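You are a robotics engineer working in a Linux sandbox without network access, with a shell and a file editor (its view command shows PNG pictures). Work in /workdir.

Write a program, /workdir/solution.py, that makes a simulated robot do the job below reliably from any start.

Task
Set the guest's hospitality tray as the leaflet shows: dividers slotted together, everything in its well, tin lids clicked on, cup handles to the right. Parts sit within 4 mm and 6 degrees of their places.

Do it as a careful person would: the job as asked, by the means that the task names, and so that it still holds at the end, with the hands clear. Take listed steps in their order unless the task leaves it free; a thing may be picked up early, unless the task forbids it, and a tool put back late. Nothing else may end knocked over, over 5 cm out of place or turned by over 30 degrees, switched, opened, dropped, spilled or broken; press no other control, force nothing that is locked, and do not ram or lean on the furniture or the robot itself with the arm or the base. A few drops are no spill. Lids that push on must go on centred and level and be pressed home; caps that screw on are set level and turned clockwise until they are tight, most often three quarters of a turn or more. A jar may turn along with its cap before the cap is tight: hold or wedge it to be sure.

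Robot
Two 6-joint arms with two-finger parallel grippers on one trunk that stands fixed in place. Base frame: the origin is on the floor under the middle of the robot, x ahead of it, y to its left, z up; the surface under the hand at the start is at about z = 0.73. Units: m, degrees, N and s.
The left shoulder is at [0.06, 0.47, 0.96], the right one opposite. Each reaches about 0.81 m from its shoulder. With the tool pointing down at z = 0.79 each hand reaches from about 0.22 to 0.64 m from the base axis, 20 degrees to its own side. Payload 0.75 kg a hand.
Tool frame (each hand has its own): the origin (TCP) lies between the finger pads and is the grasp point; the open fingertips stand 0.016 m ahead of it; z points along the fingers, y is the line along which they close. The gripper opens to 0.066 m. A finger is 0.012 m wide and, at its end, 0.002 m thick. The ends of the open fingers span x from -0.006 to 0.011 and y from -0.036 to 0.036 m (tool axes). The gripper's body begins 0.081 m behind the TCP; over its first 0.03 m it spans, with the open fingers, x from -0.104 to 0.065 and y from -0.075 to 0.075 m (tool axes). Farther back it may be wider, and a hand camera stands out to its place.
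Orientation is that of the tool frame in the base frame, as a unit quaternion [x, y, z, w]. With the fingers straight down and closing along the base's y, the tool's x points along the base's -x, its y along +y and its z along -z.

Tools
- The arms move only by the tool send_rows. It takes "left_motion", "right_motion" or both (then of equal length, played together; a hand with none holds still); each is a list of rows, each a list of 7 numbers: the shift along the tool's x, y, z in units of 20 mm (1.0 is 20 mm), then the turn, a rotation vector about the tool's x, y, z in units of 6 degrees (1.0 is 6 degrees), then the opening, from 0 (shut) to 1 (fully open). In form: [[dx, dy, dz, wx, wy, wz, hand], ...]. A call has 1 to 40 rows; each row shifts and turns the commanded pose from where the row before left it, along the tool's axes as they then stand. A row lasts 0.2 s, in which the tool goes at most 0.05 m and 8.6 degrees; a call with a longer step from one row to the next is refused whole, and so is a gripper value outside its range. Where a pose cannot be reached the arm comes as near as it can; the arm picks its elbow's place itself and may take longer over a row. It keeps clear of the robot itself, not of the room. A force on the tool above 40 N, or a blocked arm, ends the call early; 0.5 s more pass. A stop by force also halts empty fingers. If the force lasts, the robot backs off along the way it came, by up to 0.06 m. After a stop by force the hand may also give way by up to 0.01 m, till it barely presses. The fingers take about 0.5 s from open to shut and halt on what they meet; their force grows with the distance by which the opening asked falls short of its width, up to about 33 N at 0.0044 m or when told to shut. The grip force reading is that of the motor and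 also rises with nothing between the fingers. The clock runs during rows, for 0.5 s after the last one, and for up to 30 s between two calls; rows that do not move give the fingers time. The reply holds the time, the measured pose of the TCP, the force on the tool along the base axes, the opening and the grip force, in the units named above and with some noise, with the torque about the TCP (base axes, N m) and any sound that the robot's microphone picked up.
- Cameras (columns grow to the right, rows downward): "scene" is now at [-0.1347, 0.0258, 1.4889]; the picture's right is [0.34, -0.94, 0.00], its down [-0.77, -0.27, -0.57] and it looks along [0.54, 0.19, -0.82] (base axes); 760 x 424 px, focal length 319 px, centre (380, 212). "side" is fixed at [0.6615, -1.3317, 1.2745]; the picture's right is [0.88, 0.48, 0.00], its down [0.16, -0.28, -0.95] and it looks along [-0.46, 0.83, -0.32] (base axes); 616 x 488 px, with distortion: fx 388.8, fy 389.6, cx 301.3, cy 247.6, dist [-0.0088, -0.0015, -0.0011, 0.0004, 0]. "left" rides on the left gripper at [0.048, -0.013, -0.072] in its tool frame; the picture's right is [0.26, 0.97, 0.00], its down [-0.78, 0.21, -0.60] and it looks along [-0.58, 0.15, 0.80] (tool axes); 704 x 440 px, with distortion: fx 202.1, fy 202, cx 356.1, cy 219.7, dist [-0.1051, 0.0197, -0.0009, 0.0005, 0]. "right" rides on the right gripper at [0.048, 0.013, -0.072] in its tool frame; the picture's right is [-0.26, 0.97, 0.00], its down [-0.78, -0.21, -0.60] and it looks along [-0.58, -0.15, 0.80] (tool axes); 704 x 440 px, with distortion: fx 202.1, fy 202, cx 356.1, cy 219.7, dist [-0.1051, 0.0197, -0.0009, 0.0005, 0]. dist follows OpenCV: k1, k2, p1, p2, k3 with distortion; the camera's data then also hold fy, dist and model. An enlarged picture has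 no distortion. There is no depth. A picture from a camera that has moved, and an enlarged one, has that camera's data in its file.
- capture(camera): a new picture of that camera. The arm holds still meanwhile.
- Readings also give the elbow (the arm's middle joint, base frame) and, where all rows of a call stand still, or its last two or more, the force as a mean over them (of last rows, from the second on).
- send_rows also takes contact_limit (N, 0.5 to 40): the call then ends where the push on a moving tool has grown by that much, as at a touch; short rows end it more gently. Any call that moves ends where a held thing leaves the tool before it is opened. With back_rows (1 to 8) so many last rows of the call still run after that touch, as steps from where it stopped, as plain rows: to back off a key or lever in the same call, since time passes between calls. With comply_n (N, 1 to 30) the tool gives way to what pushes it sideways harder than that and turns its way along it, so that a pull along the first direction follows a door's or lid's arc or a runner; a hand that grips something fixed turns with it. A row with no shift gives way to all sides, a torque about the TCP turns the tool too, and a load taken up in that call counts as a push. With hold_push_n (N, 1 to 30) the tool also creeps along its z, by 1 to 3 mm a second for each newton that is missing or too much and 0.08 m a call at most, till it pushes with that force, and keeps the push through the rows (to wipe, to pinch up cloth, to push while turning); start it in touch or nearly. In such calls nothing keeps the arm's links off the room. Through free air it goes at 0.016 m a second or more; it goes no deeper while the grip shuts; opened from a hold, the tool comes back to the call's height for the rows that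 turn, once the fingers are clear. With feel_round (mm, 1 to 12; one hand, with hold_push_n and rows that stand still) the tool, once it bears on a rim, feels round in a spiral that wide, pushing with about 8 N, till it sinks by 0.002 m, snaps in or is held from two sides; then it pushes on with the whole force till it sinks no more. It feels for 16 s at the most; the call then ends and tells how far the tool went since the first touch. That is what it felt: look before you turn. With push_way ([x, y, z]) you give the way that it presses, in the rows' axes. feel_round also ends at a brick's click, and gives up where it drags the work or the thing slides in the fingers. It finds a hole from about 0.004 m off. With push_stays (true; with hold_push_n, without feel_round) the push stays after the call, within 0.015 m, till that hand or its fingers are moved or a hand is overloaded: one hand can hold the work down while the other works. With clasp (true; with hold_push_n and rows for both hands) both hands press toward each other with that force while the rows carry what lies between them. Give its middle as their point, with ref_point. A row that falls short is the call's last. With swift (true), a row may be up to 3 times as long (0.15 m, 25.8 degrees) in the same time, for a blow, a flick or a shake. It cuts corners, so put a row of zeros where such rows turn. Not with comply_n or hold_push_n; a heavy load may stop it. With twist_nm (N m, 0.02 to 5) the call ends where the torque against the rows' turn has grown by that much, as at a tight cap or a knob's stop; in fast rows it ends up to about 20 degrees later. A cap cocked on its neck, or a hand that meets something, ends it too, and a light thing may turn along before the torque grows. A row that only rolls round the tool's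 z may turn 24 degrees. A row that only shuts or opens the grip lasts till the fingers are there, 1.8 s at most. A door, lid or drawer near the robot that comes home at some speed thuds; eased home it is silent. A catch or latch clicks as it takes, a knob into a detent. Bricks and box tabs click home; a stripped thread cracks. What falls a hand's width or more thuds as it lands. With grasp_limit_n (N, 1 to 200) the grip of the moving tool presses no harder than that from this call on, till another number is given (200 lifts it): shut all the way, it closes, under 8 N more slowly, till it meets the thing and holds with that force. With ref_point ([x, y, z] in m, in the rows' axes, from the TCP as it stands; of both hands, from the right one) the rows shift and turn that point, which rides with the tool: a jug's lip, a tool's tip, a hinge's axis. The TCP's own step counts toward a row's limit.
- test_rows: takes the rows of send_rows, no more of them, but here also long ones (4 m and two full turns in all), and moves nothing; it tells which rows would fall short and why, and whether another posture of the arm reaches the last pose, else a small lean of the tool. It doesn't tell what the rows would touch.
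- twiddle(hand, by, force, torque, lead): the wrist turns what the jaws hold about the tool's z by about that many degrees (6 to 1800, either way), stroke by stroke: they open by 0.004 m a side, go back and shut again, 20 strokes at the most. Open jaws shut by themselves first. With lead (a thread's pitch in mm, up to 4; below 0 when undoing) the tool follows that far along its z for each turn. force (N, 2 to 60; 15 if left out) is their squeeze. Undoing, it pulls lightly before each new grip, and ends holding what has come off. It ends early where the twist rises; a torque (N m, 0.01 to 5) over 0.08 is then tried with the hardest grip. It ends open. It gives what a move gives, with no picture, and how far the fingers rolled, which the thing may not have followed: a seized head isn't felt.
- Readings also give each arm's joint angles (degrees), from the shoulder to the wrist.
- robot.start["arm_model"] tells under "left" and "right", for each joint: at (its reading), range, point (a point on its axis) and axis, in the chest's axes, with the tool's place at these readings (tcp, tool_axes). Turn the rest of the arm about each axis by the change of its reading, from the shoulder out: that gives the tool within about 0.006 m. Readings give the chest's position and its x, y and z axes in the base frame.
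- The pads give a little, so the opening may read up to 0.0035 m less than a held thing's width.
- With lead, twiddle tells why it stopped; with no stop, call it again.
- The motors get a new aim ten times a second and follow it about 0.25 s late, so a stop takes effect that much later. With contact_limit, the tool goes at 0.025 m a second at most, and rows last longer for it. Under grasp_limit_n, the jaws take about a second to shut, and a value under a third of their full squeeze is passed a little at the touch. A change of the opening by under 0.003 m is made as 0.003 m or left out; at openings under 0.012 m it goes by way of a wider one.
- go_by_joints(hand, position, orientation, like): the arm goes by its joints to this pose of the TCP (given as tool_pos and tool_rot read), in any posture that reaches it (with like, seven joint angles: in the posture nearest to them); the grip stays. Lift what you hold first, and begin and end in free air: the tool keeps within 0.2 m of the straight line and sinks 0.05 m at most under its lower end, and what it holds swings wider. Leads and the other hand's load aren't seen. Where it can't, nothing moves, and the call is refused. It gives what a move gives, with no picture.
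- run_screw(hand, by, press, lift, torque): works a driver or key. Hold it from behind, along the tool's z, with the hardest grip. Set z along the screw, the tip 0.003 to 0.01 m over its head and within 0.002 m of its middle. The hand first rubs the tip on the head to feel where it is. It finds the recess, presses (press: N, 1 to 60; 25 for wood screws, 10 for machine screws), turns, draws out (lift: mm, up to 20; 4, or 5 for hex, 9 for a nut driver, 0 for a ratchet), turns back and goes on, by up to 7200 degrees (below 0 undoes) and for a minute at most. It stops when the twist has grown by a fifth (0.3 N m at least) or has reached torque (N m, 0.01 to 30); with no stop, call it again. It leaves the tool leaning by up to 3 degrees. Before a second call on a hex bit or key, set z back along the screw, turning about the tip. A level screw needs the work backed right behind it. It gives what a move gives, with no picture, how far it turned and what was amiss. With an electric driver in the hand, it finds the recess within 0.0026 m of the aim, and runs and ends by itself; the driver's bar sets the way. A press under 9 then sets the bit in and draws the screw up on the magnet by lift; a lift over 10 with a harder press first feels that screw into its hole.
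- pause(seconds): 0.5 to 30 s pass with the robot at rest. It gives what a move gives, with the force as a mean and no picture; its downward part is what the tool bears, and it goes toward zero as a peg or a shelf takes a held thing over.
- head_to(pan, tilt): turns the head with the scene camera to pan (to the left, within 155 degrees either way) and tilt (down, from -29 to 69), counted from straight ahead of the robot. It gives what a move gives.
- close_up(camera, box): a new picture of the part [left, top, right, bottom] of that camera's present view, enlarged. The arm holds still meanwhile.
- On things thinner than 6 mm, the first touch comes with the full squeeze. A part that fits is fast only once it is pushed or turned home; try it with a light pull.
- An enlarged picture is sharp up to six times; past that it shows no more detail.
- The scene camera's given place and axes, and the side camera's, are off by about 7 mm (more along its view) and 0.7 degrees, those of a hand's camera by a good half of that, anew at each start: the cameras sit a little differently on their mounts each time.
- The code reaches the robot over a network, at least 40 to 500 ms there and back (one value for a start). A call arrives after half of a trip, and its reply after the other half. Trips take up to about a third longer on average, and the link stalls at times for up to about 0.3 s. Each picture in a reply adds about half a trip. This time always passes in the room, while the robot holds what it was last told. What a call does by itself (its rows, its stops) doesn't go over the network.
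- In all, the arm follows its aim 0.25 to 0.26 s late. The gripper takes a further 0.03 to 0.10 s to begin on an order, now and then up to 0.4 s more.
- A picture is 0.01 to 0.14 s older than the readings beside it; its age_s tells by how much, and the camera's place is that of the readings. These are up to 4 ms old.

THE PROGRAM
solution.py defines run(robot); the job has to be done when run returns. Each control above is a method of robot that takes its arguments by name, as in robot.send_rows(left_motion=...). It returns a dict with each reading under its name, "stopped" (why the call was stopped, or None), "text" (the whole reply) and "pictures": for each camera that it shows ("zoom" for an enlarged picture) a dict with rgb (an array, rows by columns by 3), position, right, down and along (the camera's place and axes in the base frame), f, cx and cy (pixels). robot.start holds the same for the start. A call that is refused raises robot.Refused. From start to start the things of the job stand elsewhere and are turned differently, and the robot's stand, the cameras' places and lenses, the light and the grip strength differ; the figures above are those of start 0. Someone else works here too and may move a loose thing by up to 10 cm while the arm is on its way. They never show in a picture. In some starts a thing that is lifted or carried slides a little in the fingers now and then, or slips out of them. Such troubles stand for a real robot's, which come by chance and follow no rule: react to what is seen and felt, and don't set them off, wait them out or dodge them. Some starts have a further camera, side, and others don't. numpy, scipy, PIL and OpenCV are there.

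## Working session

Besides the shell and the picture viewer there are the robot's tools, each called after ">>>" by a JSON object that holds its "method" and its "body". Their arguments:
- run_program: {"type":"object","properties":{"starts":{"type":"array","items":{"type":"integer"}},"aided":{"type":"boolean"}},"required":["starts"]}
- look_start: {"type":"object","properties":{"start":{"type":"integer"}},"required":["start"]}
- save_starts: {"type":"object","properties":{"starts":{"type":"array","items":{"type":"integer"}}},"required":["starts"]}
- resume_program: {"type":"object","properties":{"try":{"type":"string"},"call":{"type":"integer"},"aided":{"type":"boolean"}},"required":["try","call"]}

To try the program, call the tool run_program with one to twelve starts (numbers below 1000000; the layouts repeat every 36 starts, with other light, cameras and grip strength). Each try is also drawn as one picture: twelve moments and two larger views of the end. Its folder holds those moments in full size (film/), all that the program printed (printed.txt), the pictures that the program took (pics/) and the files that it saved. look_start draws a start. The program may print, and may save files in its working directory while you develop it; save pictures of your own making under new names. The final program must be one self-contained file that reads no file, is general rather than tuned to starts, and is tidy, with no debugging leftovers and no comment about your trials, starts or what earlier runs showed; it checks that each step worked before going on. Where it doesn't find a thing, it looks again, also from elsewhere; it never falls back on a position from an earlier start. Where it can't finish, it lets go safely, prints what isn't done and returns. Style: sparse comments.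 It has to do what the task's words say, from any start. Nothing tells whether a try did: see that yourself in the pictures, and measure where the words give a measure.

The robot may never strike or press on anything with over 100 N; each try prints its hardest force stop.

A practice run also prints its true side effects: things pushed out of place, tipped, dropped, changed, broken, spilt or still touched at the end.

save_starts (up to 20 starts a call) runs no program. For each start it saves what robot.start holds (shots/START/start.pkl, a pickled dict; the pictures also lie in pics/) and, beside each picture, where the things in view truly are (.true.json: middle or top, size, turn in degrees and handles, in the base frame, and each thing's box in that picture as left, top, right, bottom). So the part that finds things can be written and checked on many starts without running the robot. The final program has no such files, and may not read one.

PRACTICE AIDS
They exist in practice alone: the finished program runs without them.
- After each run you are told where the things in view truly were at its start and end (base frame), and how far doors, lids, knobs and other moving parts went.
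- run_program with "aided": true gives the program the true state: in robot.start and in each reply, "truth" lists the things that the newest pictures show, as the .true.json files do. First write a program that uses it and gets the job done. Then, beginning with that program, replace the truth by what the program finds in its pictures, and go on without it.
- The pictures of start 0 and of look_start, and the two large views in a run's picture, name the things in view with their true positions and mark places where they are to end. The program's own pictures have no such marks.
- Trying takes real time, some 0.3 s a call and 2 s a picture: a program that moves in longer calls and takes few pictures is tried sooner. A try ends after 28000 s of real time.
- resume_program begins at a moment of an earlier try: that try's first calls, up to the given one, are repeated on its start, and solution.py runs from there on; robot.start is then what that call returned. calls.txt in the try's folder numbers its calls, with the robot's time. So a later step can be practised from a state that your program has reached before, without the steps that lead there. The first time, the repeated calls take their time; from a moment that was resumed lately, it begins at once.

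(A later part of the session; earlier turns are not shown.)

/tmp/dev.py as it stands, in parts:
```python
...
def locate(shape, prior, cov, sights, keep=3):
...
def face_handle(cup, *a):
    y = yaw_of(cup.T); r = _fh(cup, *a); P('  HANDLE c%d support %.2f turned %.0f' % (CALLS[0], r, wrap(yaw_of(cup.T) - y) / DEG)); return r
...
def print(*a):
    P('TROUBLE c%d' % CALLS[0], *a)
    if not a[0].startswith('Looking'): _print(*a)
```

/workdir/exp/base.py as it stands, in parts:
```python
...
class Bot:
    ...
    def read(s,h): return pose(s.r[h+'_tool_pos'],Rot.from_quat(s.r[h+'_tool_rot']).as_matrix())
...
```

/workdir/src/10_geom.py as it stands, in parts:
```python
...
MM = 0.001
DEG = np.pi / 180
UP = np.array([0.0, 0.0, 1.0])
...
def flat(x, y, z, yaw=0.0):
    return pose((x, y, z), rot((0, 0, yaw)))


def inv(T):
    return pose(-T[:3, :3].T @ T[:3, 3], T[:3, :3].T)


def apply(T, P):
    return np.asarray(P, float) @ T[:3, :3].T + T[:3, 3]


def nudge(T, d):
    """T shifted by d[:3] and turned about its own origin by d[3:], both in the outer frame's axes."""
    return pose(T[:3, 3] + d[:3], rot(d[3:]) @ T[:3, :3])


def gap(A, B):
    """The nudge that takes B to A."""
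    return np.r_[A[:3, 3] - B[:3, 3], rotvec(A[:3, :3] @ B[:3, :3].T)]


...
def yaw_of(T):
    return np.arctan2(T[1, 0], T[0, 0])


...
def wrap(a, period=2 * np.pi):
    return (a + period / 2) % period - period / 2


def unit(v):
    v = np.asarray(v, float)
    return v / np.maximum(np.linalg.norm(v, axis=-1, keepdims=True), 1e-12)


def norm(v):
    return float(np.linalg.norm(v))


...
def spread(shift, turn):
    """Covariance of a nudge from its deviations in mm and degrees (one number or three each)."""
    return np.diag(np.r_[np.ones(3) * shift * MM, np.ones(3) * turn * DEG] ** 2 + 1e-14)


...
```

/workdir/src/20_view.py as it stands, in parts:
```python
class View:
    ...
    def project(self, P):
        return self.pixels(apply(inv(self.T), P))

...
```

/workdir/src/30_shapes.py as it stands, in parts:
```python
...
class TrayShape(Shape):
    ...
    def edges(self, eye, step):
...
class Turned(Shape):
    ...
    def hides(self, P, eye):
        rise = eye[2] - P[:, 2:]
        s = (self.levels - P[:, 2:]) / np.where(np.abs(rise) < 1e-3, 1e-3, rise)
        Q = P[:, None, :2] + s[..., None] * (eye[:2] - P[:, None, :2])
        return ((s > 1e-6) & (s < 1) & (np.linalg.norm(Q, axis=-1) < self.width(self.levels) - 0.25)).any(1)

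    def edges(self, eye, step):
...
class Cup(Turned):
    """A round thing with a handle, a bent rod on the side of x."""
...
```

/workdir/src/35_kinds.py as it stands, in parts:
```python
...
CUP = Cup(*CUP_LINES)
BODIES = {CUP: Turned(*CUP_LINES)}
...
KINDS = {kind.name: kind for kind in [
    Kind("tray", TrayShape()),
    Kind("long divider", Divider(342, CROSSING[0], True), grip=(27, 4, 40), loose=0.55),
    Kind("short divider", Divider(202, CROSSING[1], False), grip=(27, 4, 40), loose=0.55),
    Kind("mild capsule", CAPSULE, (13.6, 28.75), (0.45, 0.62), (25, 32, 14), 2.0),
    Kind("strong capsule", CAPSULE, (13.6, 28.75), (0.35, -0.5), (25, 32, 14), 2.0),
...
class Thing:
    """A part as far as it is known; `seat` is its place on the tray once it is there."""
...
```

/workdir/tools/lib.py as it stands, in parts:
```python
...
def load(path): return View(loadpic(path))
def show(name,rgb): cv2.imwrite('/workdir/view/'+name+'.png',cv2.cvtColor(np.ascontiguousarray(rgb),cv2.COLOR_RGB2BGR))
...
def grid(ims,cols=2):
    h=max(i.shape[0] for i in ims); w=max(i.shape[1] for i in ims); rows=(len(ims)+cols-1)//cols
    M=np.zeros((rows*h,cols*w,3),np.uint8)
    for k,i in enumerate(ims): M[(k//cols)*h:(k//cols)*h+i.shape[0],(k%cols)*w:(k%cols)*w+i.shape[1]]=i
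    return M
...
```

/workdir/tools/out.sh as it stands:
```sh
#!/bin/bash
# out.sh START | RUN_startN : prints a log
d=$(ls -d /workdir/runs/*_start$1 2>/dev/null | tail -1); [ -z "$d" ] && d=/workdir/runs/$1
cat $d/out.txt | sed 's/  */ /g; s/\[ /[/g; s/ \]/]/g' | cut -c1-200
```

>>> {"method": "run_program", "body": {"starts": [5,18,27,29]}}

```text
start 5: the program ran to its end; ended at 2224 s after 2119 calls; force stops 0; side effects: none; picture: runs/034_start5/film.png
truly, at the start (base frame, m): hospitality tray middle [0.436, 0.009, 0.743], turned -89.0 degrees; long divider middle [0.583, 0.025, 0.751], turned -90.0 degrees; short divider middle [0.402, -0.214, 0.751], turned -1.0 degrees; strong coffee capsule middle [0.349, -0.462, 0.744], turned 61.0 degrees; strong coffee capsule middle [0.607, -0.438, 0.744], turned 120.0 degrees; mild coffee capsule middle [0.641, -0.311, 0.744], turned -136.0 degrees; mild coffee capsule middle [0.273, -0.432, 0.744], turned 155.0 degrees; milk portion middle [0.358, -0.323, 0.743], turned -141.0 degrees; milk portion middle [0.662, -0.229, 0.743], turned -151.0 degrees; green tea tin middle [0.532, -0.36, 0.76], turned -78.0 degrees; breakfast tea tin middle [0.529, -0.276, 0.76], turned -98.0 degrees; sugar bowl middle [0.634, 0.444, 0.753], turned 84.0 degrees; sugar bowl lid middle [0.545, 0.469, 0.744], turned 177.0 degrees; saucer middle [0.332, 0.292, 0.74], turned -90.0 degrees; coffee cup middle [0.514, 0.265, 0.758], turned 1.0 degrees; saucer middle [0.33, 0.529, 0.74], turned 173.0 degrees
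truly, at the end (base frame, m): hospitality tray middle [0.436, 0.01, 0.743], turned -89.0 degrees; long divider middle [0.451, 0.011, 0.755], turned -89.0 degrees; short divider middle [0.439, -0.072, 0.755], turned 2.0 degrees; strong coffee capsule middle [0.417, -0.139, 0.759], turned 111.0 degrees; strong coffee capsule middle [0.416, -0.097, 0.759], turned -159.0 degrees; mild coffee capsule middle [0.363, -0.098, 0.759], turned -76.0 degrees; mild coffee capsule middle [0.363, -0.14, 0.759], turned -24.0 degrees; milk portion middle [0.353, 0.055, 0.751], turned -151.0 degrees; milk portion middle [0.428, 0.056, 0.751], turned -160.0 degrees; green tea tin middle [0.495, 0.024, 0.768], turned -62.0 degrees; breakfast tea tin middle [0.497, -0.036, 0.768], turned -59.0 degrees; sugar bowl middle [0.498, -0.117, 0.761], turned 35.0 degrees; sugar bowl lid middle [0.498, -0.117, 0.791], turned -132.0 degrees; saucer middle [0.389, 0.124, 0.748], turned -121.0 degrees; coffee cup middle [0.514, 0.265, 0.758], turned 1.0 degrees; saucer middle [0.392, -0.017, 0.748], turned -135.0 degrees
Not done: red tin, red lid, cup, cup

start 18: the program ran to its end; ended at 1883 s after 2142 calls; force stops 0; side effects: none; picture: runs/034_start18/film.png
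truly, at the start (base frame, m): hospitality tray middle [0.458, 0.067, 0.743], turned -88.0 degrees; long divider middle [0.643, 0.059, 0.751], turned -86.0 degrees; short divider middle [0.452, -0.157, 0.751], turned 4.0 degrees; strong coffee capsule middle [0.689, -0.176, 0.744], turned 52.0 degrees; strong coffee capsule middle [0.419, -0.384, 0.744], turned 32.0 degrees; mild coffee capsule middle [0.706, -0.333, 0.744], turned -108.0 degrees; mild coffee capsule middle [0.359, -0.345, 0.744], turned -71.0 degrees; milk portion middle [0.514, -0.407, 0.743], turned -80.0 degrees; milk portion middle [0.387, -0.269, 0.743], turned -77.0 degrees; green tea tin middle [0.598, -0.291, 0.76], turned -89.0 degrees; breakfast tea tin middle [0.62, -0.227, 0.76], turned -92.0 degrees; sugar bowl middle [0.65, 0.55, 0.753], turned 13.0 degrees; sugar bowl lid middle [0.552, 0.523, 0.744], turned -92.0 degrees; saucer middle [0.391, 0.352, 0.74], turned -88.0 degrees; coffee cup middle [0.534, 0.306, 0.758], turned 11.0 degrees; saucer middle [0.395, 0.489, 0.74], turned 18.0 degrees
truly, at the end (base frame, m): hospitality tray middle [0.457, 0.068, 0.743], turned -87.0 degrees; long divider middle [0.471, 0.068, 0.755], turned -87.0 degrees; short divider middle [0.461, -0.014, 0.755], turned 3.0 degrees; strong coffee capsule middle [0.442, -0.082, 0.759], turned 155.0 degrees; strong coffee capsule middle [0.439, -0.041, 0.759], turned 114.0 degrees; mild coffee capsule middle [0.388, -0.085, 0.759], turned -55.0 degrees; mild coffee capsule middle [0.385, -0.043, 0.759], turned -19.0 degrees; milk portion middle [0.373, 0.11, 0.751], turned -158.0 degrees; milk portion middle [0.447, 0.114, 0.751], turned 56.0 degrees; green tea tin middle [0.516, 0.084, 0.768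], turned 25.0 degrees; breakfast tea tin middle [0.519, 0.023, 0.768], turned -70.0 degrees; sugar bowl middle [0.523, -0.058, 0.761], turned -74.0 degrees; sugar bowl lid middle [0.523, -0.058, 0.791], turned 111.0 degrees; saucer middle [0.408, 0.182, 0.748], turned 77.0 degrees; coffee cup middle [0.534, 0.306, 0.758], turned 11.0 degrees; saucer middle [0.415, 0.04, 0.748], turned -147.0 degrees
Not done: cup, cup

start 27: the program ran to its end; ended at 1950 s after 1780 calls; force stops 0; side effects: none; picture: runs/034_start27/film.png
truly, at the start (base frame, m): hospitality tray middle [0.427, 0.014, 0.743], turned -87.0 degrees; long divider middle [0.593, -0.022, 0.751], turned -89.0 degrees; short divider middle [0.415, -0.21, 0.751], turned -2.0 degrees; strong coffee capsule middle [0.364, -0.371, 0.744], turned 156.0 degrees; strong coffee capsule middle [0.381, -0.452, 0.744], turned 82.0 degrees; mild coffee capsule middle [0.65, -0.385, 0.744], turned -12.0 degrees; mild coffee capsule middle [0.283, -0.279, 0.744], turned 161.0 degrees; milk portion middle [0.435, -0.456, 0.743], turned -111.0 degrees; milk portion middle [0.494, -0.47, 0.743], turned -90.0 degrees; green tea tin middle [0.539, -0.356, 0.76], turned -7.0 degrees; breakfast tea tin middle [0.575, -0.276, 0.76], turned -138.0 degrees; sugar bowl middle [0.696, 0.411, 0.753], turned 63.0 degrees; sugar bowl lid middle [0.517, 0.498, 0.744], turned 5.0 degrees; saucer middle [0.354, 0.328, 0.74], turned -92.0 degrees; coffee cup middle [0.5, 0.256, 0.758], turned -12.0 degrees; saucer middle [0.331, 0.464, 0.74], turned -165.0 degrees
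truly, at the end (base frame, m): hospitality tray middle [0.426, 0.014, 0.743], turned -87.0 degrees; long divider middle [0.44, 0.015, 0.755], turned -87.0 degrees; short divider middle [0.431, -0.068, 0.755], turned 3.0 degrees; strong coffee capsule middle [0.411, -0.136, 0.759], turned -171.0 degrees; strong coffee capsule middle [0.408, -0.093, 0.759], turned 165.0 degrees; mild coffee capsule middle [0.358, -0.137, 0.759], turned 30.0 degrees; mild coffee capsule middle [0.354, -0.095, 0.759], turned -166.0 degrees; milk portion middle [0.416, 0.061, 0.751], turned 173.0 degrees; milk portion middle [0.341, 0.057, 0.751], turned -77.0 degrees; green tea tin middle [0.484, 0.031, 0.768], turned 17.0 degrees; breakfast tea tin middle [0.487, -0.031, 0.768], turned -97.0 degrees; sugar bowl middle [0.491, -0.11, 0.761], turned 65.0 degrees; sugar bowl lid middle [0.492, -0.111, 0.791], turned 56.0 degrees; saucer middle [0.375, 0.127, 0.748], turned -108.0 degrees; coffee cup middle [0.5, 0.256, 0.758], turned -12.0 degrees; saucer middle [0.384, -0.013, 0.748], turned -95.0 degrees
Not done: cup, cup

start 29: the program ran to its end; ended at 1550 s after 1655 calls; force stops 0; side effects: none; picture: runs/034_start29/film.png
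truly, at the start (base frame, m): hospitality tray middle [0.391, 0.117, 0.743], turned -90.0 degrees; long divider middle [0.559, 0.063, 0.751], turned -93.0 degrees; short divider middle [0.386, -0.103, 0.751], turned -2.0 degrees; strong coffee capsule middle [0.275, -0.159, 0.744], turned 125.0 degrees; strong coffee capsule middle [0.297, -0.273, 0.744], turned 132.0 degrees; mild coffee capsule middle [0.345, -0.37, 0.744], turned -134.0 degrees; mild coffee capsule middle [0.383, -0.292, 0.744], turned -141.0 degrees; milk portion middle [0.585, -0.326, 0.743], turned 164.0 degrees; milk portion middle [0.332, -0.2, 0.743], turned 92.0 degrees; green tea tin middle [0.651, -0.224, 0.76], turned -99.0 degrees; breakfast tea tin middle [0.556, -0.159, 0.76], turned -64.0 degrees; sugar bowl middle [0.698, 0.386, 0.753], turned -58.0 degrees; sugar bowl lid middle [0.59, 0.485, 0.744], turned -101.0 degrees; saucer middle [0.343, 0.402, 0.74], turned -96.0 degrees; coffee cup middle [0.47, 0.359, 0.758], turned -12.0 degrees; saucer middle [0.308, 0.558, 0.74], turned 113.0 degrees
truly, at the end (base frame, m): hospitality tray middle [0.391, 0.117, 0.743], turned -90.0 degrees; long divider middle [0.405, 0.117, 0.755], turned -90.0 degrees; short divider middle [0.392, 0.034, 0.755], turned 0.0 degrees; strong coffee capsule middle [0.369, 0.011, 0.759], turned 135.0 degrees; strong coffee capsule middle [0.368, -0.031, 0.759], turned 153.0 degrees; mild coffee capsule middle [0.315, -0.031, 0.759], turned -94.0 degrees; mild coffee capsule middle [0.314, 0.009, 0.759], turned -100.0 degrees; milk portion middle [0.308, 0.162, 0.751], turned 105.0 degrees; milk portion middle [0.384, 0.162, 0.751], turned -177.0 degrees; green tea tin middle [0.45, 0.13, 0.768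], turned -79.0 degrees; breakfast tea tin middle [0.451, 0.069, 0.768], turned -38.0 degrees; sugar bowl middle [0.451, -0.012, 0.761], turned -96.0 degrees; sugar bowl lid middle [0.452, -0.012, 0.791], turned -151.0 degrees; saucer middle [0.346, 0.233, 0.748], turned 102.0 degrees; coffee cup middle [0.347, 0.081, 0.773], turned -95.0 degrees; saucer middle [0.347, 0.092, 0.748], turned 140.0 degrees
The tray is set.
```

```bash
cd /workdir; cat > tools/brief.sh <<'E'
#!/bin/bash
# brief.sh RUN : troubles and odd placings
for d in /workdir/runs/$1_start*; do echo "== $(basename $d)"; /workdir/tools/out.sh $(basename $d) | grep "MISPLACED\|TROUBLE\|PUTBACK\|SEARCH\|END\|!!\|Error\|HANDLE c[0-9][0-9][0-9]" | sed 's/Looking again: //; s/TROUBLE //' | cut -c1-110 | awk '{k=$0; gsub(/c[0-9]+/,"",k); if (k==p) n++; else {if (n) printf " (+%d)", n; printf "\n%s", $0; n=0}; p=k} END {print ""}' | head -${2:-40}; done
E
chmod +x tools/brief.sh; tools/brief.sh 034 45
```

```text
== 034_start18

c154 the long divider is not to be seen in the fingers.
 HANDLE c168 support 0.21 turned 13
 HANDLE c168 support 0.23 turned -11
c201 the long divider is not to be seen in the fingers.
 HANDLE c215 support 0.21 turned 14
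 HANDLE c215 support 0.23 turned -11
c408 the long divider does not go in.
PUTBACK c435
 HANDLE c444 support 0.20 turned 14
 HANDLE c444 support 0.23 turned -11
c460 the mild capsule has been moved.
 HANDLE c476 support 0.21 turned 13
 HANDLE c476 support 0.23 turned -11
c629 the strong capsule is not where it was.
 HANDLE c643 support 0.21 turned 13
 HANDLE c643 support 0.23 turned -11
 HANDLE c1466 support 0.28 turned -14
 HANDLE c1472 support 0.22 turned 57
 HANDLE c1479 support 0.23 turned 78
c1479 the cup's handle is not to be seen.
 HANDLE c1493 support 0.18 turned 14
 HANDLE c1493 support 0.23 turned -11
 HANDLE c1501 support 0.28 turned -14
 HANDLE c1507 support 0.22 turned 57
 HANDLE c1514 support 0.23 turned 72
c1514 the cup's handle is not to be seen.
 HANDLE c1528 support 0.21 turned 13
 HANDLE c1528 support 0.23 turned -11
 HANDLE c1536 support 0.28 turned -14
 HANDLE c1542 support 0.22 turned 57
 HANDLE c1549 support 0.23 turned 72
c1549 the cup's handle is not to be seen.
 HANDLE c1563 support 0.21 turned 13
 HANDLE c1563 support 0.23 turned -11
 HANDLE c1571 support 0.28 turned -14
 HANDLE c1577 support 0.22 turned 57
 HANDLE c1584 support 0.24 turned 78
c1584 the cup's handle is not to be seen.
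 HANDLE c1598 support 0.19 turned 76
 HANDLE c1598 support 0.23 turned -11
 HANDLE c1603 support 0.27 turned -20
 HANDLE c1607 support 0.23 turned 57
 HANDLE c1612 support 0.22 turned 43
c1612 the cup's handle is not to be seen.
== 034_start27

c95 the long divider is not to be seen in the fingers.
 HANDLE c108 support 0.23 turned -15
 HANDLE c108 support 0.17 turned -12
SEARCHED c682
c695 the bottle has been moved.
 HANDLE c709 support 0.17 turned -12
 HANDLE c709 support 0.22 turned -18
SEARCHED c721
 HANDLE c1069 support 0.27 turned -126
 HANDLE c1076 support 0.22 turned 57
 HANDLE c1083 support 0.27 turned -56
c1083 the cup's handle is not to be seen.
 HANDLE c1098 support 0.17 turned -12
 HANDLE c1098 support 0.24 turned -15
 HANDLE c1106 support 0.33 turned -132
 HANDLE c1113 support 0.29 turned -71
 HANDLE c1120 support 0.28 turned -63
c1120 the cup's handle is not to be seen.
 HANDLE c1134 support 0.23 turned -15
 HANDLE c1134 support 0.18 turned -12
 HANDLE c1142 support 0.27 turned -126
 HANDLE c1149 support 0.22 turned 58
 HANDLE c1156 support 0.28 turned -55
c1156 the cup's handle is not to be seen.
 HANDLE c1171 support 0.15 turned -12
 HANDLE c1171 support 0.25 turned -15
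 HANDLE c1179 support 0.31 turned -132
 HANDLE c1186 support 0.28 turned -71
 HANDLE c1194 support 0.29 turned -64
c1194 the cup's handle is not to be seen.
 HANDLE c1208 support 0.16 turned -13
 HANDLE c1208 support 0.23 turned -15
 HANDLE c1213 support 0.31 turned -133
 HANDLE c1219 support 0.30 turned -70
 HANDLE c1225 support 0.33 turned -63
c1225 the cup's handle is not to be seen.
 HANDLE c1239 support 0.17 turned -12
 HANDLE c1239 support 0.23 turned -14
 HANDLE c1244 support 0.31 turned -133
 HANDLE c1249 support 0.29 turned -70
 HANDLE c1255 support 0.29 turned -65
c1255 the cup's handle is not to be seen.
 HANDLE c1269 support 0.17 turned -12
 HANDLE c1269 support 0.22 turned -13
== 034_start29

 HANDLE c1103 support 0.33 turned -132
 HANDLE c1110 support 0.27 turned -70
 HANDLE c1117 support 0.25 turned 78
c1117 the cup's handle is not to be seen.
 HANDLE c1132 support 0.26 turned -8
 HANDLE c1132 support 0.25 turned -3
 HANDLE c1139 support 0.41 turned 0
 HANDLE c1189 support 0.40 turned 0
 HANDLE c1192 support 0.29 turned 93
 HANDLE c1195 support 0.28 turned 108
c1195 the cup's handle is not to be seen.
 HANDLE c1209 support 0.25 turned -3
 HANDLE c1217 support 0.47 turned 0
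 MISPLACED c1218 cup [1.86 2.93 -0.36 0.4] tilt 0.1 t 1125
 HANDLE c1261 support 0.41 turned 0
 HANDLE c1268 support 0.36 turned 0
 HANDLE c1276 support 0.22 turned -66
 HANDLE c1283 support 0.29 turned 78
c1283 the cup's handle is not to be seen.
 HANDLE c1297 support 0.23 turned -3
 HANDLE c1304 support 0.37 turned 0
 HANDLE c1311 support 0.24 turned 27
 HANDLE c1319 support 0.32 turned 78
c1319 the cup's handle is not to be seen.
 HANDLE c1333 support 0.25 turned -3
 HANDLE c1340 support 0.37 turned 0
 HANDLE c1347 support 0.26 turned -70
 HANDLE c1356 support 0.32 turned 78
c1356 the cup's handle is not to be seen.
 HANDLE c1371 support 0.22 turned -3
 HANDLE c1378 support 0.35 turned 0
 HANDLE c1385 support 0.24 turned 27
 HANDLE c1393 support 0.31 turned 78
c1393 the cup's handle is not to be seen.
 HANDLE c1407 support 0.25 turned -3
 HANDLE c1412 support 0.37 turned 0
 HANDLE c1417 support 0.24 turned -71
 HANDLE c1424 support 0.33 turned 78
c1424 the cup's handle is not to be seen.
 HANDLE c1438 support 0.23 turned -3
 HANDLE c1443 support 0.39 turned 0
 HANDLE c1448 support 0.24 turned 27
 HANDLE c1454 support 0.32 turned 78
c1454 the cup's handle is not to be seen.
== 034_start5

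c872 the red lid is not where it was.
 HANDLE c885 support 0.15 turned 3
 HANDLE c885 support 0.29 turned -17
c889 the red tin is not where it was.
 HANDLE c903 support 0.19 turned 3
 HANDLE c903 support 0.29 turned -20
c978 no red tin is to be seen.
 HANDLE c992 support 0.15 turned 3
 HANDLE c992 support 0.29 turned -17
c1051 no red tin is to be seen.
 HANDLE c1065 support 0.15 turned 3
 HANDLE c1065 support 0.29 turned -17
c1124 no red tin is to be seen.
 HANDLE c1138 support 0.15 turned 3
 HANDLE c1138 support 0.31 turned -17
c1171 the tray is not where it was.
 HANDLE c1185 support 0.15 turned 3
 HANDLE c1185 support 0.32 turned -17
c1233 the bottle has been moved.
 HANDLE c1247 support 0.15 turned 3
 HANDLE c1247 support 0.31 turned -17
c1253 the bottle has been moved.
 HANDLE c1267 support 0.19 turned 3
 HANDLE c1267 support 0.31 turned -17
c1273 the bottle has been moved.
 HANDLE c1287 support 0.15 turned 3
 HANDLE c1287 support 0.30 turned -17
c1293 the bottle has been moved.
 HANDLE c1307 support 0.15 turned 3
 HANDLE c1307 support 0.31 turned -17
 HANDLE c1411 support 0.37 turned -130
 HANDLE c1418 support 0.23 turned 28
 HANDLE c1427 support 0.25 turned -51
c1427 the cup's handle is not to be seen.
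 HANDLE c1441 support 0.15 turned 3
 HANDLE c1441 support 0.32 turned -17
 HANDLE c1448 support 0.37 turned -130
 HANDLE c1455 support 0.27 turned -71
 HANDLE c1463 support 0.25 turned -51
c1463 the cup's handle is not to be seen.
 HANDLE c1477 support 0.15 turned 3
 HANDLE c1477 support 0.32 turned -17
 HANDLE c1484 support 0.33 turned -130
 HANDLE c1491 support 0.24 turned -70
```

```bash
cd /workdir && ls runs/034_start29/pics | wc -l; ls runs/034_start29/pics | tail -4; tools/out.sh 034_start29 | grep -B3 "HANDLE c1103\|HANDLE c1110\|HANDLE c1117\|HANDLE c1139\|HANDLE c1217" | grep "fit\|HANDLE"; tools/out.sh 034_start18 | grep -B2 "HANDLE c1466\|HANDLE c1472" | grep "fit\|HANDLE"
```

```text
952
990_zoom.json
990_zoom.png
992_zoom.json
992_zoom.png
 fit255 c1103 cup m0.84 n416 d [0.64 0.37 -0.01 -0.12 0.1 2.13] sd [0.14 0.27 0.13]
 HANDLE c1103 support 0.33 turned -132
 fit256 c1110 cup m0.96 n379 d [0.27 0.04 0.3 0.01 -0.04 -0.02] sd [0.21 0.15 0.11]
 HANDLE c1110 support 0.27 turned -70
 fit257 c1117 cup m0.98 n387 d [0.08 0.07 -0.14 0.03 -0.07 -0.] sd [0.2 0.12 0.11]
 HANDLE c1117 support 0.25 turned 78
 fit260 c1139 cup m0.88 n436 d [0.59 0.31 -0.04 0.05 -0.05 1.27] sd [0.14 0.27 0.13]
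 HANDLE c1139 support 0.41 turned 0
 fit282 c1214 cup m0.95 n614 d [0.69 -0.19 1.4 -0.14 0.03 0.04] sd [0.12 0.12 0.07]
 fit283 c1217 cup m0.91 n411 d [-0.46 -0.11 -0.4 0.01 -0. -0.26] sd [0.22 0.11 0.12]
 HANDLE c1217 support 0.47 turned 0
 fit366 c1466 cup m0.88 n408 d [0.57 0.89 -0.28 -0.11 0.1 -0.87] sd [0.14 0.27 0.13]
 HANDLE c1466 support 0.28 turned -14
 fit367 c1472 cup m0.97 n383 d [0.09 -0.29 0.27 0.01 -0.1 -0.01] sd [0.22 0.11 0.11]
 HANDLE c1472 support 0.22 turned 57
```

```bash
cd /workdir && python - <<'E'
import cv2,numpy as np
ims=[cv2.imread(f'runs/034_start{s}/fit{n}.jpg') for s,n in ((29,255),(29,256),(29,260),(29,283),(18,366),(18,367))]
h=max(i.shape[0] for i in ims); w=max(i.shape[1] for i in ims)
ims=[np.pad(i,((0,h-i.shape[0]),(0,w-i.shape[1]),(0,0))) for i in ims]
cv2.imwrite('view/a.png',np.vstack([np.hstack(ims[:3]),np.hstack(ims[3:])]))
E
```

```text
(no output)
```

View /workdir/view/a.png

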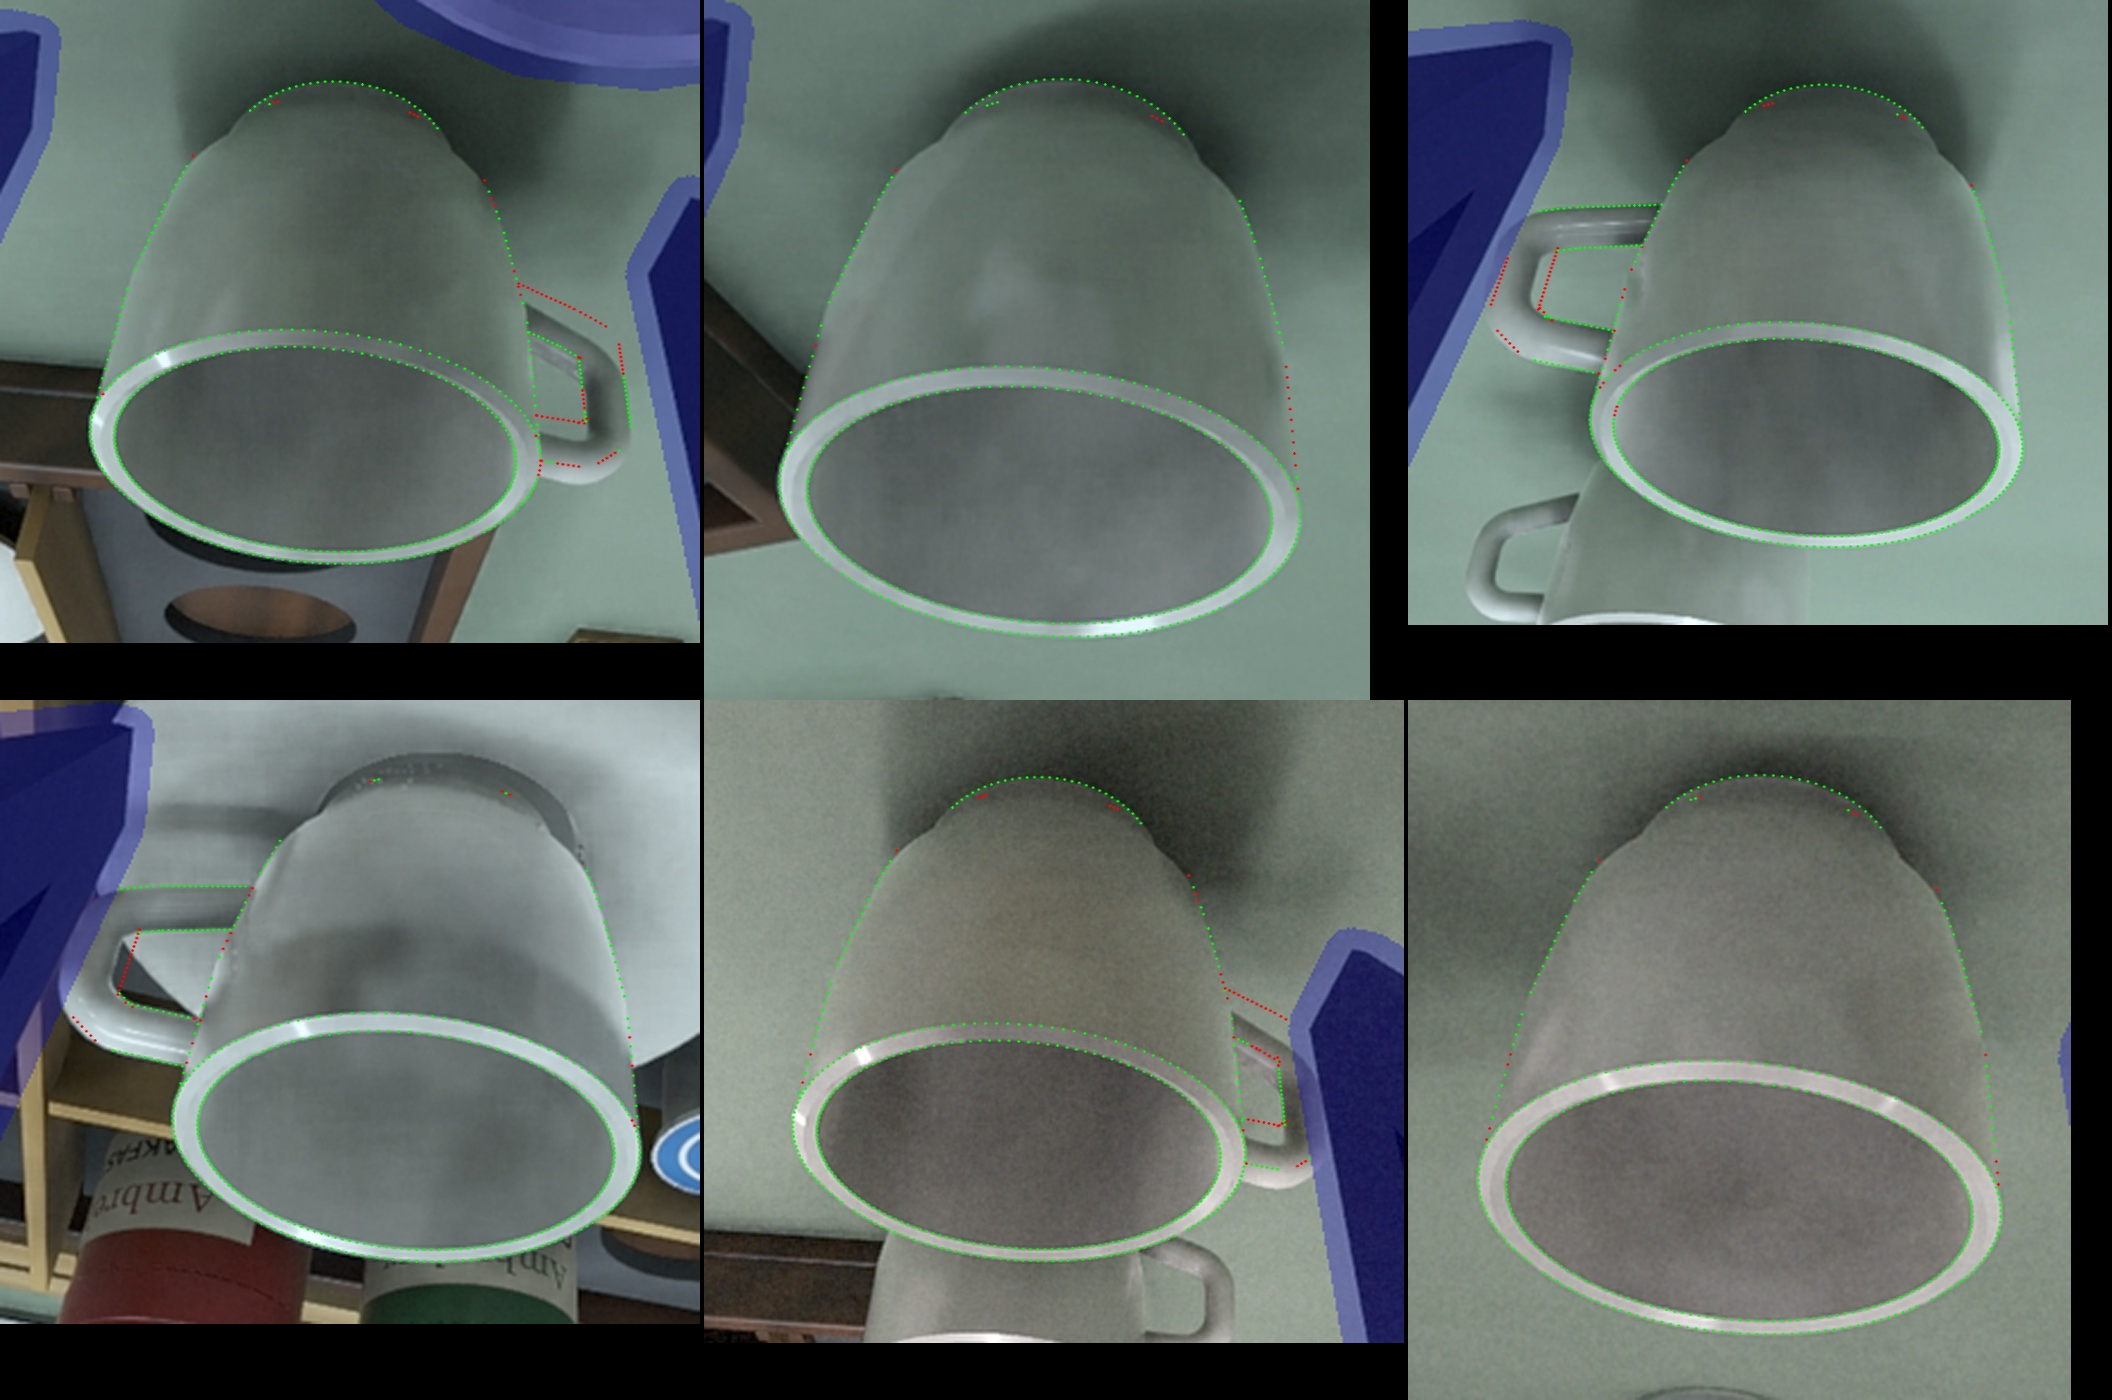

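```bash
cd /workdir && cat > exp/cupviews.py <<'E'
exec(open('tools/lib.py').read())
import re,os
data=[]
for s in (5,18,27,29):
    d=f'runs/034_start{s}'; log=open(d+'/out.txt').read()
    calls=[int(c) for c,c2 in re.findall(r'c(\d+) cup .*\n +HANDLE c(\d+)',log) if c==c2]
    worlds=sorted(int(re.findall(r'world(\d+)',p)[0]) for p in glob.glob(d+'/world[0-9]*.pkl'))
    seen=[]
    for c in calls:
        f=f'{d}/pics/{c:03d}_zoom.png'
        v=load(f)
        if any(np.abs(gap(v.told,T)).max()<0.03 for T in seen): continue
        seen.append(v.told)
        w=pickle.load(open(f'{d}/world{[n for n in worlds if n>=c][0]}.pkl','rb'))
        cups=[T for n,T in w['things'] if n=='cup']
        T=min(cups,key=lambda T:norm(v.project(T[:3,3]+UP*.028)-v.c-((v.w/2,v.h/2)-v.c)))
        # camera error: turn about the tool, so search widely
        best=None
        for dx in (-.012,0,.012):
            for dy in (-.012,0,.012):
                fit=locate(BODIES[CUP],nudge(T,np.r_[dx,dy,0,0,0,0]),spread(np.array([7,7,7]),np.array([3,3,.1])),[(v,v.T,None)])
                if best is None or fit.match>best.match: best=fit
        eye=apply(inv(best.T),v.T[:3,3])
        print(s,c,'%.2f'%best.match,'az %.0f'%(np.arctan2(eye[1],eye[0])/DEG),'cup',(T[:3,3]*1000).round(),'yaw %.0f'%(yaw_of(T)/DEG))
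        if best.match>.8: data.append((s,c,f,best.T))
pickle.dump(data,open('/tmp/cupviews.pkl','wb'))
E
python exp/cupviews.py
```

```text
Traceback (most recent call last):
  File "/workdir/exp/cupviews.py", line 11, in <module>
    v=load(f)
  File "<string>", line 9, in load
  File "<string>", line 6, in loadpic
FileNotFoundError: [Errno 2] No such file or directory: 'runs/034_start5/pics/1411_zoom.json'
```

```bash
cd /workdir && ls runs/034_start5/pics | grep "^14[01]" | tr '\n' ' '; sed -n '1408,1414p' runs/034_start5/calls.txt | cut -c1-100
```

```text
1402_zoom.json 1402_zoom.png 1403_scene.json 1403_scene.png 1404_left.json 1404_left.png 1405_zoom.json 1405_zoom.png 1408_zoom.json 1408_zoom.png 1408 1383.6 s capture
1409 1385.1 s send_rows
1410 1386.0 s go_by_joints
1411 1386.2 s close_up
1412 1390.3 s send_rows
1413 1391.3 s go_by_joints
1414 1391.4 s capture
```

```bash
cd /workdir && cat >> tools/lib.py <<'E'
_pics = {}
def pic_of(run, call):
    if run not in _pics:
        calls = [int(l.split()[0]) for l in open(f'/workdir/runs/{run}/calls.txt') if l.split()[-1] in ('capture', 'close_up')]
        files = sorted((p for p in glob.glob(f'/workdir/runs/{run}/pics/*.png') if not p.split('/')[-1].startswith('000')), key=lambda p: int(p.split('/')[-1].split('_')[0]))
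        _pics[run] = dict(zip(calls[::-1], files[::-1]))
    return _pics[run][call]
E
sed -i "s|f=f'{d}/pics/{c:03d}_zoom.png'|f=pic_of(d[5:],c)|" exp/cupviews.py; python exp/cupviews.py
```

```text
5 1411 0.97 az 103 cup [518. 258. 730.] yaw 3
5 1418 0.94 az 162 cup [518. 258. 730.] yaw 3
5 1427 0.97 az 177 cup [518. 258. 730.] yaw 3
5 1702 0.93 az 102 cup [494. 366. 730.] yaw -17
5 1709 0.96 az -110 cup [494. 366. 730.] yaw -17
5 1717 0.95 az 84 cup [494. 366. 730.] yaw -17
18 1466 0.96 az 106 cup [528. 401. 730.] yaw -11
18 1472 0.97 az -164 cup [528. 401. 730.] yaw -11
18 1479 0.97 az -149 cup [528. 401. 730.] yaw -11
18 1607 0.98 az -158 cup [528. 401. 730.] yaw -11
18 1612 0.96 az -173 cup [528. 401. 730.] yaw -11
18 1916 0.97 az -161 cup [528. 401. 730.] yaw -11
18 1921 0.98 az -146 cup [528. 401. 730.] yaw -11
27 1069 0.95 az 98 cup [490. 251. 730.] yaw -12
27 1076 0.96 az -177 cup [490. 251. 730.] yaw -12
27 1083 0.94 az 168 cup [490. 251. 730.] yaw -12
27 1113 0.93 az 159 cup [490. 251. 730.] yaw -12
27 1120 0.95 az 174 cup [490. 251. 730.] yaw -12
27 1412 0.93 az 160 cup [490. 251. 730.] yaw -12
27 1457 0.95 az 176 cup [490. 251. 730.] yaw -12
29 1103 0.95 az 94 cup [460. 365. 730.] yaw -8
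29 1110 0.96 az 155 cup [460. 365. 730.] yaw -8
29 1117 0.98 az -161 cup [460. 365. 730.] yaw -8
29 1139 0.81 az -96 cup [479. 462. 730.] yaw -3
29 1189 0.94 az -85 cup [351.  94. 744.] yaw -89
29 1192 0.94 az -145 cup [351.  94. 744.] yaw -89
29 1195 0.95 az -130 cup [351.  94. 744.] yaw -89
29 1268 0.97 az -85 cup [479. 462. 730.] yaw -3
29 1276 0.97 az 161 cup [479. 462. 730.] yaw -3
29 1283 0.99 az -154 cup [479. 462. 730.] yaw -3
29 1297 0.00 az -81 cup [350.  94. 744.] yaw -89
29 1523 0.94 az -85 cup [348. 236. 744.] yaw -90
```

```bash
cd /workdir && cat > exp/handle.py <<'E'
exec(open('tools/lib.py').read())
from scipy.optimize import least_squares
data=[d for d in pickle.load(open('/tmp/cupviews.pkl','rb')) if (d[0],d[1]) in [(5,1411),(5,1702),(5,1709),(5,1717),(18,1466),(27,1069),(29,1103),(29,1139),(29,1189),(29,1268),(29,1523)]]
V=[(load(f),T) for s,c,f,T in data]
ims=[]
for (v,T) in V:
    X,Z=np.meshgrid(np.arange(20,56,.125),np.arange(56,12,-.125))
    uv=v.project(apply(T,np.stack([X,0*X,Z],-1)*MM))
    im=cv2.remap(v.rgb,uv.astype(np.float32),None,cv2.INTER_CUBIC)
    im=np.ascontiguousarray((255*(im/255.)**.7).astype(np.uint8))
    for x,_,z in Cup.HANDLE: cv2.circle(im,(int((x-20)*8),int((56-z)*8)),3,(255,0,0),-1)
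    ims.append(im)
show('a',grid(ims,6))
E
python exp/handle.py
```

```text
(no output)
```

View /workdir/view/a.png

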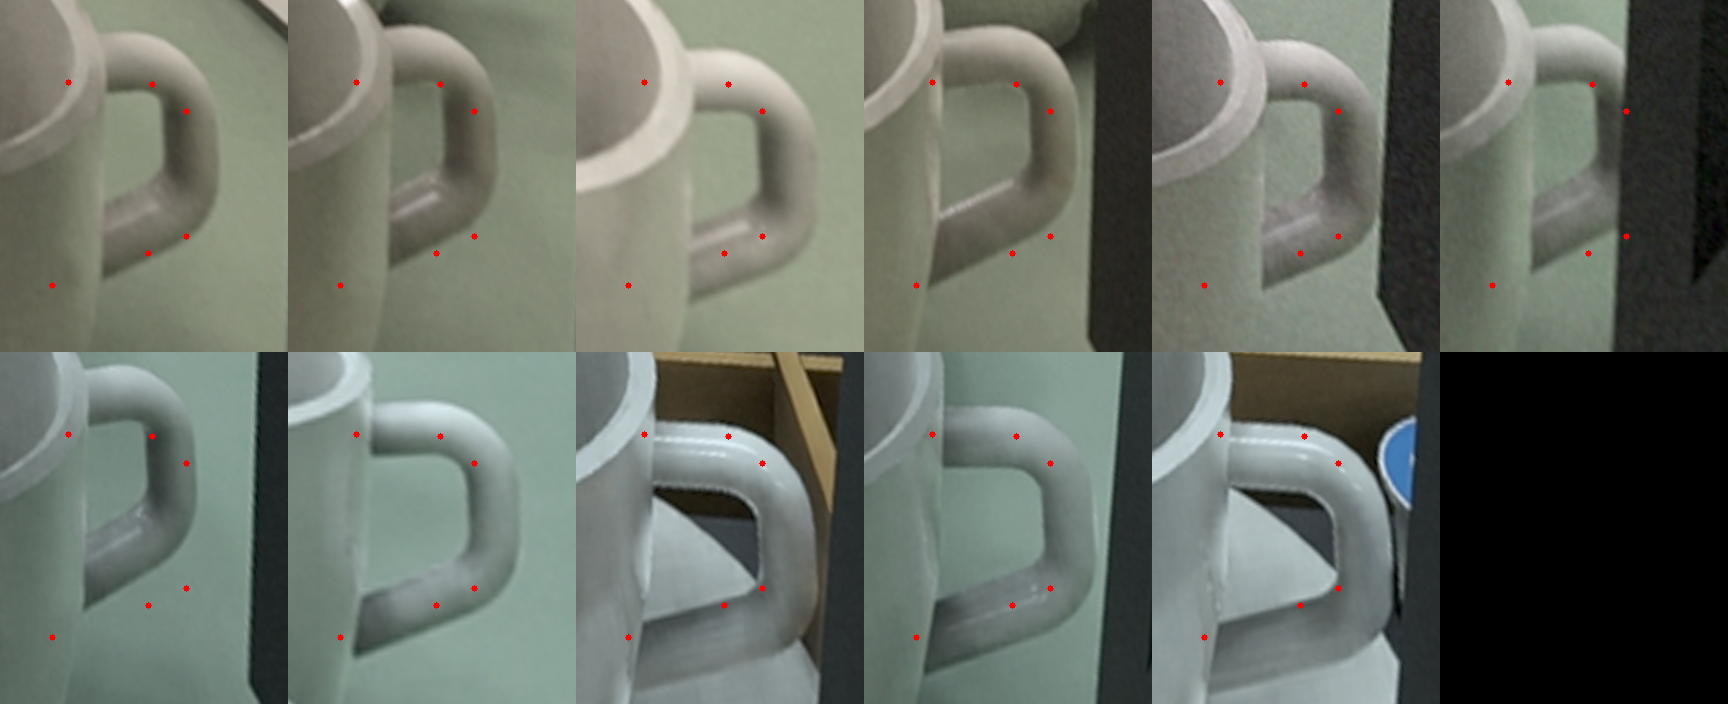

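```bash
cd /workdir && cat >> exp/handle.py <<'E'
nodes=np.array([(28,46.3),(39.5,46.3),(44.3,44),(46.3,39.5),(46.3,30.5),(44,26.5),(27,20.5)]); rod=3.1
def setup(nodes,rod):
    CUP.HANDLE=np.insert(nodes,1,0,1); CUP.ROD=rod
setup(nodes,rod)
things=[Thing(KINDS['cup'],T,None) for v,T in V]
for (v,T),t in zip(V,things): print('%.2f %.0f'%(face_handle(t,v,v.T,None),wrap(yaw_of(t.T)-yaw_of(T))/DEG),end=' | ')
print()
def pts(nodes,rod,eye):
    H=np.insert(nodes,1,0,1); P=[];t=[]
    for (a,b),n in zip(zip(H,H[1:]),(12,5,5,9,5,16)):
        P.append(a+(b-a)*((np.arange(n)+.5)/n)[:,None]); t.append(np.tile(unit(b-a),(n,1)))
    P,t=np.vstack(P),np.vstack(t); side=unit(np.cross(t,eye-P))*rod
    return np.vstack([P+side,P-side]),np.vstack([t,t]),P
yaw=np.zeros(len(V))
for it,reach in enumerate((8,6,4,3,2,2)):
    obs=[]
    for k,((v,_),th) in enumerate(zip(V,things)):
        T=th.T@flat(0,0,0,yaw[k]); eye=apply(inv(T),v.T[:3,3])/MM
        E,t,P=pts(nodes,rod,eye)
        sight=unit(eye-E); apart=np.linalg.norm(np.cross(P[None]-E[:,None],sight[:,None]),axis=-1).min(1)
        uv=v.project(apply(T,E*MM)); d=unit(v.project(apply(T,(E+.1*t)*MM))-uv); n=d[:,::-1]*(-1,1)
        o,w=v.edges(uv,n,reach); ok=~CUP.hides(E,eye)&(apart>.85*rod)&(w>0)
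        obs.append((ok,uv+n*o[:,None],n,w))
    def res(x):
        N=x[:14].reshape(7,2); r=[(N[[0,6],0]-(28,27))*5,((N-nodes)*.3).ravel()]
        for k,((v,_),th) in enumerate(zip(V,things)):
            T=th.T@flat(0,0,0,x[15+k]*DEG); ok,q,n,w=obs[k]
            E=pts(N,x[14],apply(inv(T),v.T[:3,3])/MM)[0]
            r.append((((v.project(apply(T,E*MM))-q)*n).sum(1)*w)[ok])
        return np.concatenate(r)
    s=least_squares(res,np.r_[nodes.ravel(),rod,yaw/DEG],loss='cauchy',f_scale=reach/4)
    nodes,rod,yaw=s.x[:14].reshape(7,2),s.x[14],s.x[15:]*DEG
    print(np.median(np.abs(s.fun)),sum(o[0].sum() for o in obs))
print(nodes.round(2).tolist(),rod)
print([round(wrap(yaw_of(t.T)+y-yaw_of(T))/DEG,1) for (v,T),t,y in zip(V,things,yaw)])
setup(nodes,rod)
for (v,T),t in zip(V,things): t.T=T; print('%.2f %.0f'%(face_handle(t,v,v.T,None),wrap(yaw_of(t.T)-yaw_of(T))/DEG),end=' | ')
E
python exp/handle.py
```

```text
0.52 -5 | 0.46 -7 | 0.51 0 | 0.44 -8 | 0.47 -2 | 0.38 -8 | 0.55 -12 | 0.59 2 | 0.32 -6 | 0.32 -2 | 0.36 -7 | 
0.27234440413985117 922
0.1941486928306317 912
0.1933010259519002 906
0.1854979867143357 896
0.1677966984816972 880
0.16467413543702636 879
[[28.0, 47.2], [38.53, 47.76], [42.62, 45.83], [44.39, 41.76], [44.64, 32.72], [42.24, 29.08], [27.0, 22.23]] 3.084185613546245
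[np.float64(-1.6), np.float64(-3.9), np.float64(-3.8), np.float64(-3.9), np.float64(0.9), np.float64(-4.2), np.float64(-8.4), np.float64(-5.2), np.float64(-11.0), np.float64(-5.4), np.float64(-11.3)]
0.51 -2 | 0.46 -4 | 0.51 -4 | 0.54 -4 | 0.52 1 | 0.40 -4 | 0.52 -8 | 0.64 -5 | 0.55 -11 | 0.55 -5 | 0.59 -11 | 
```

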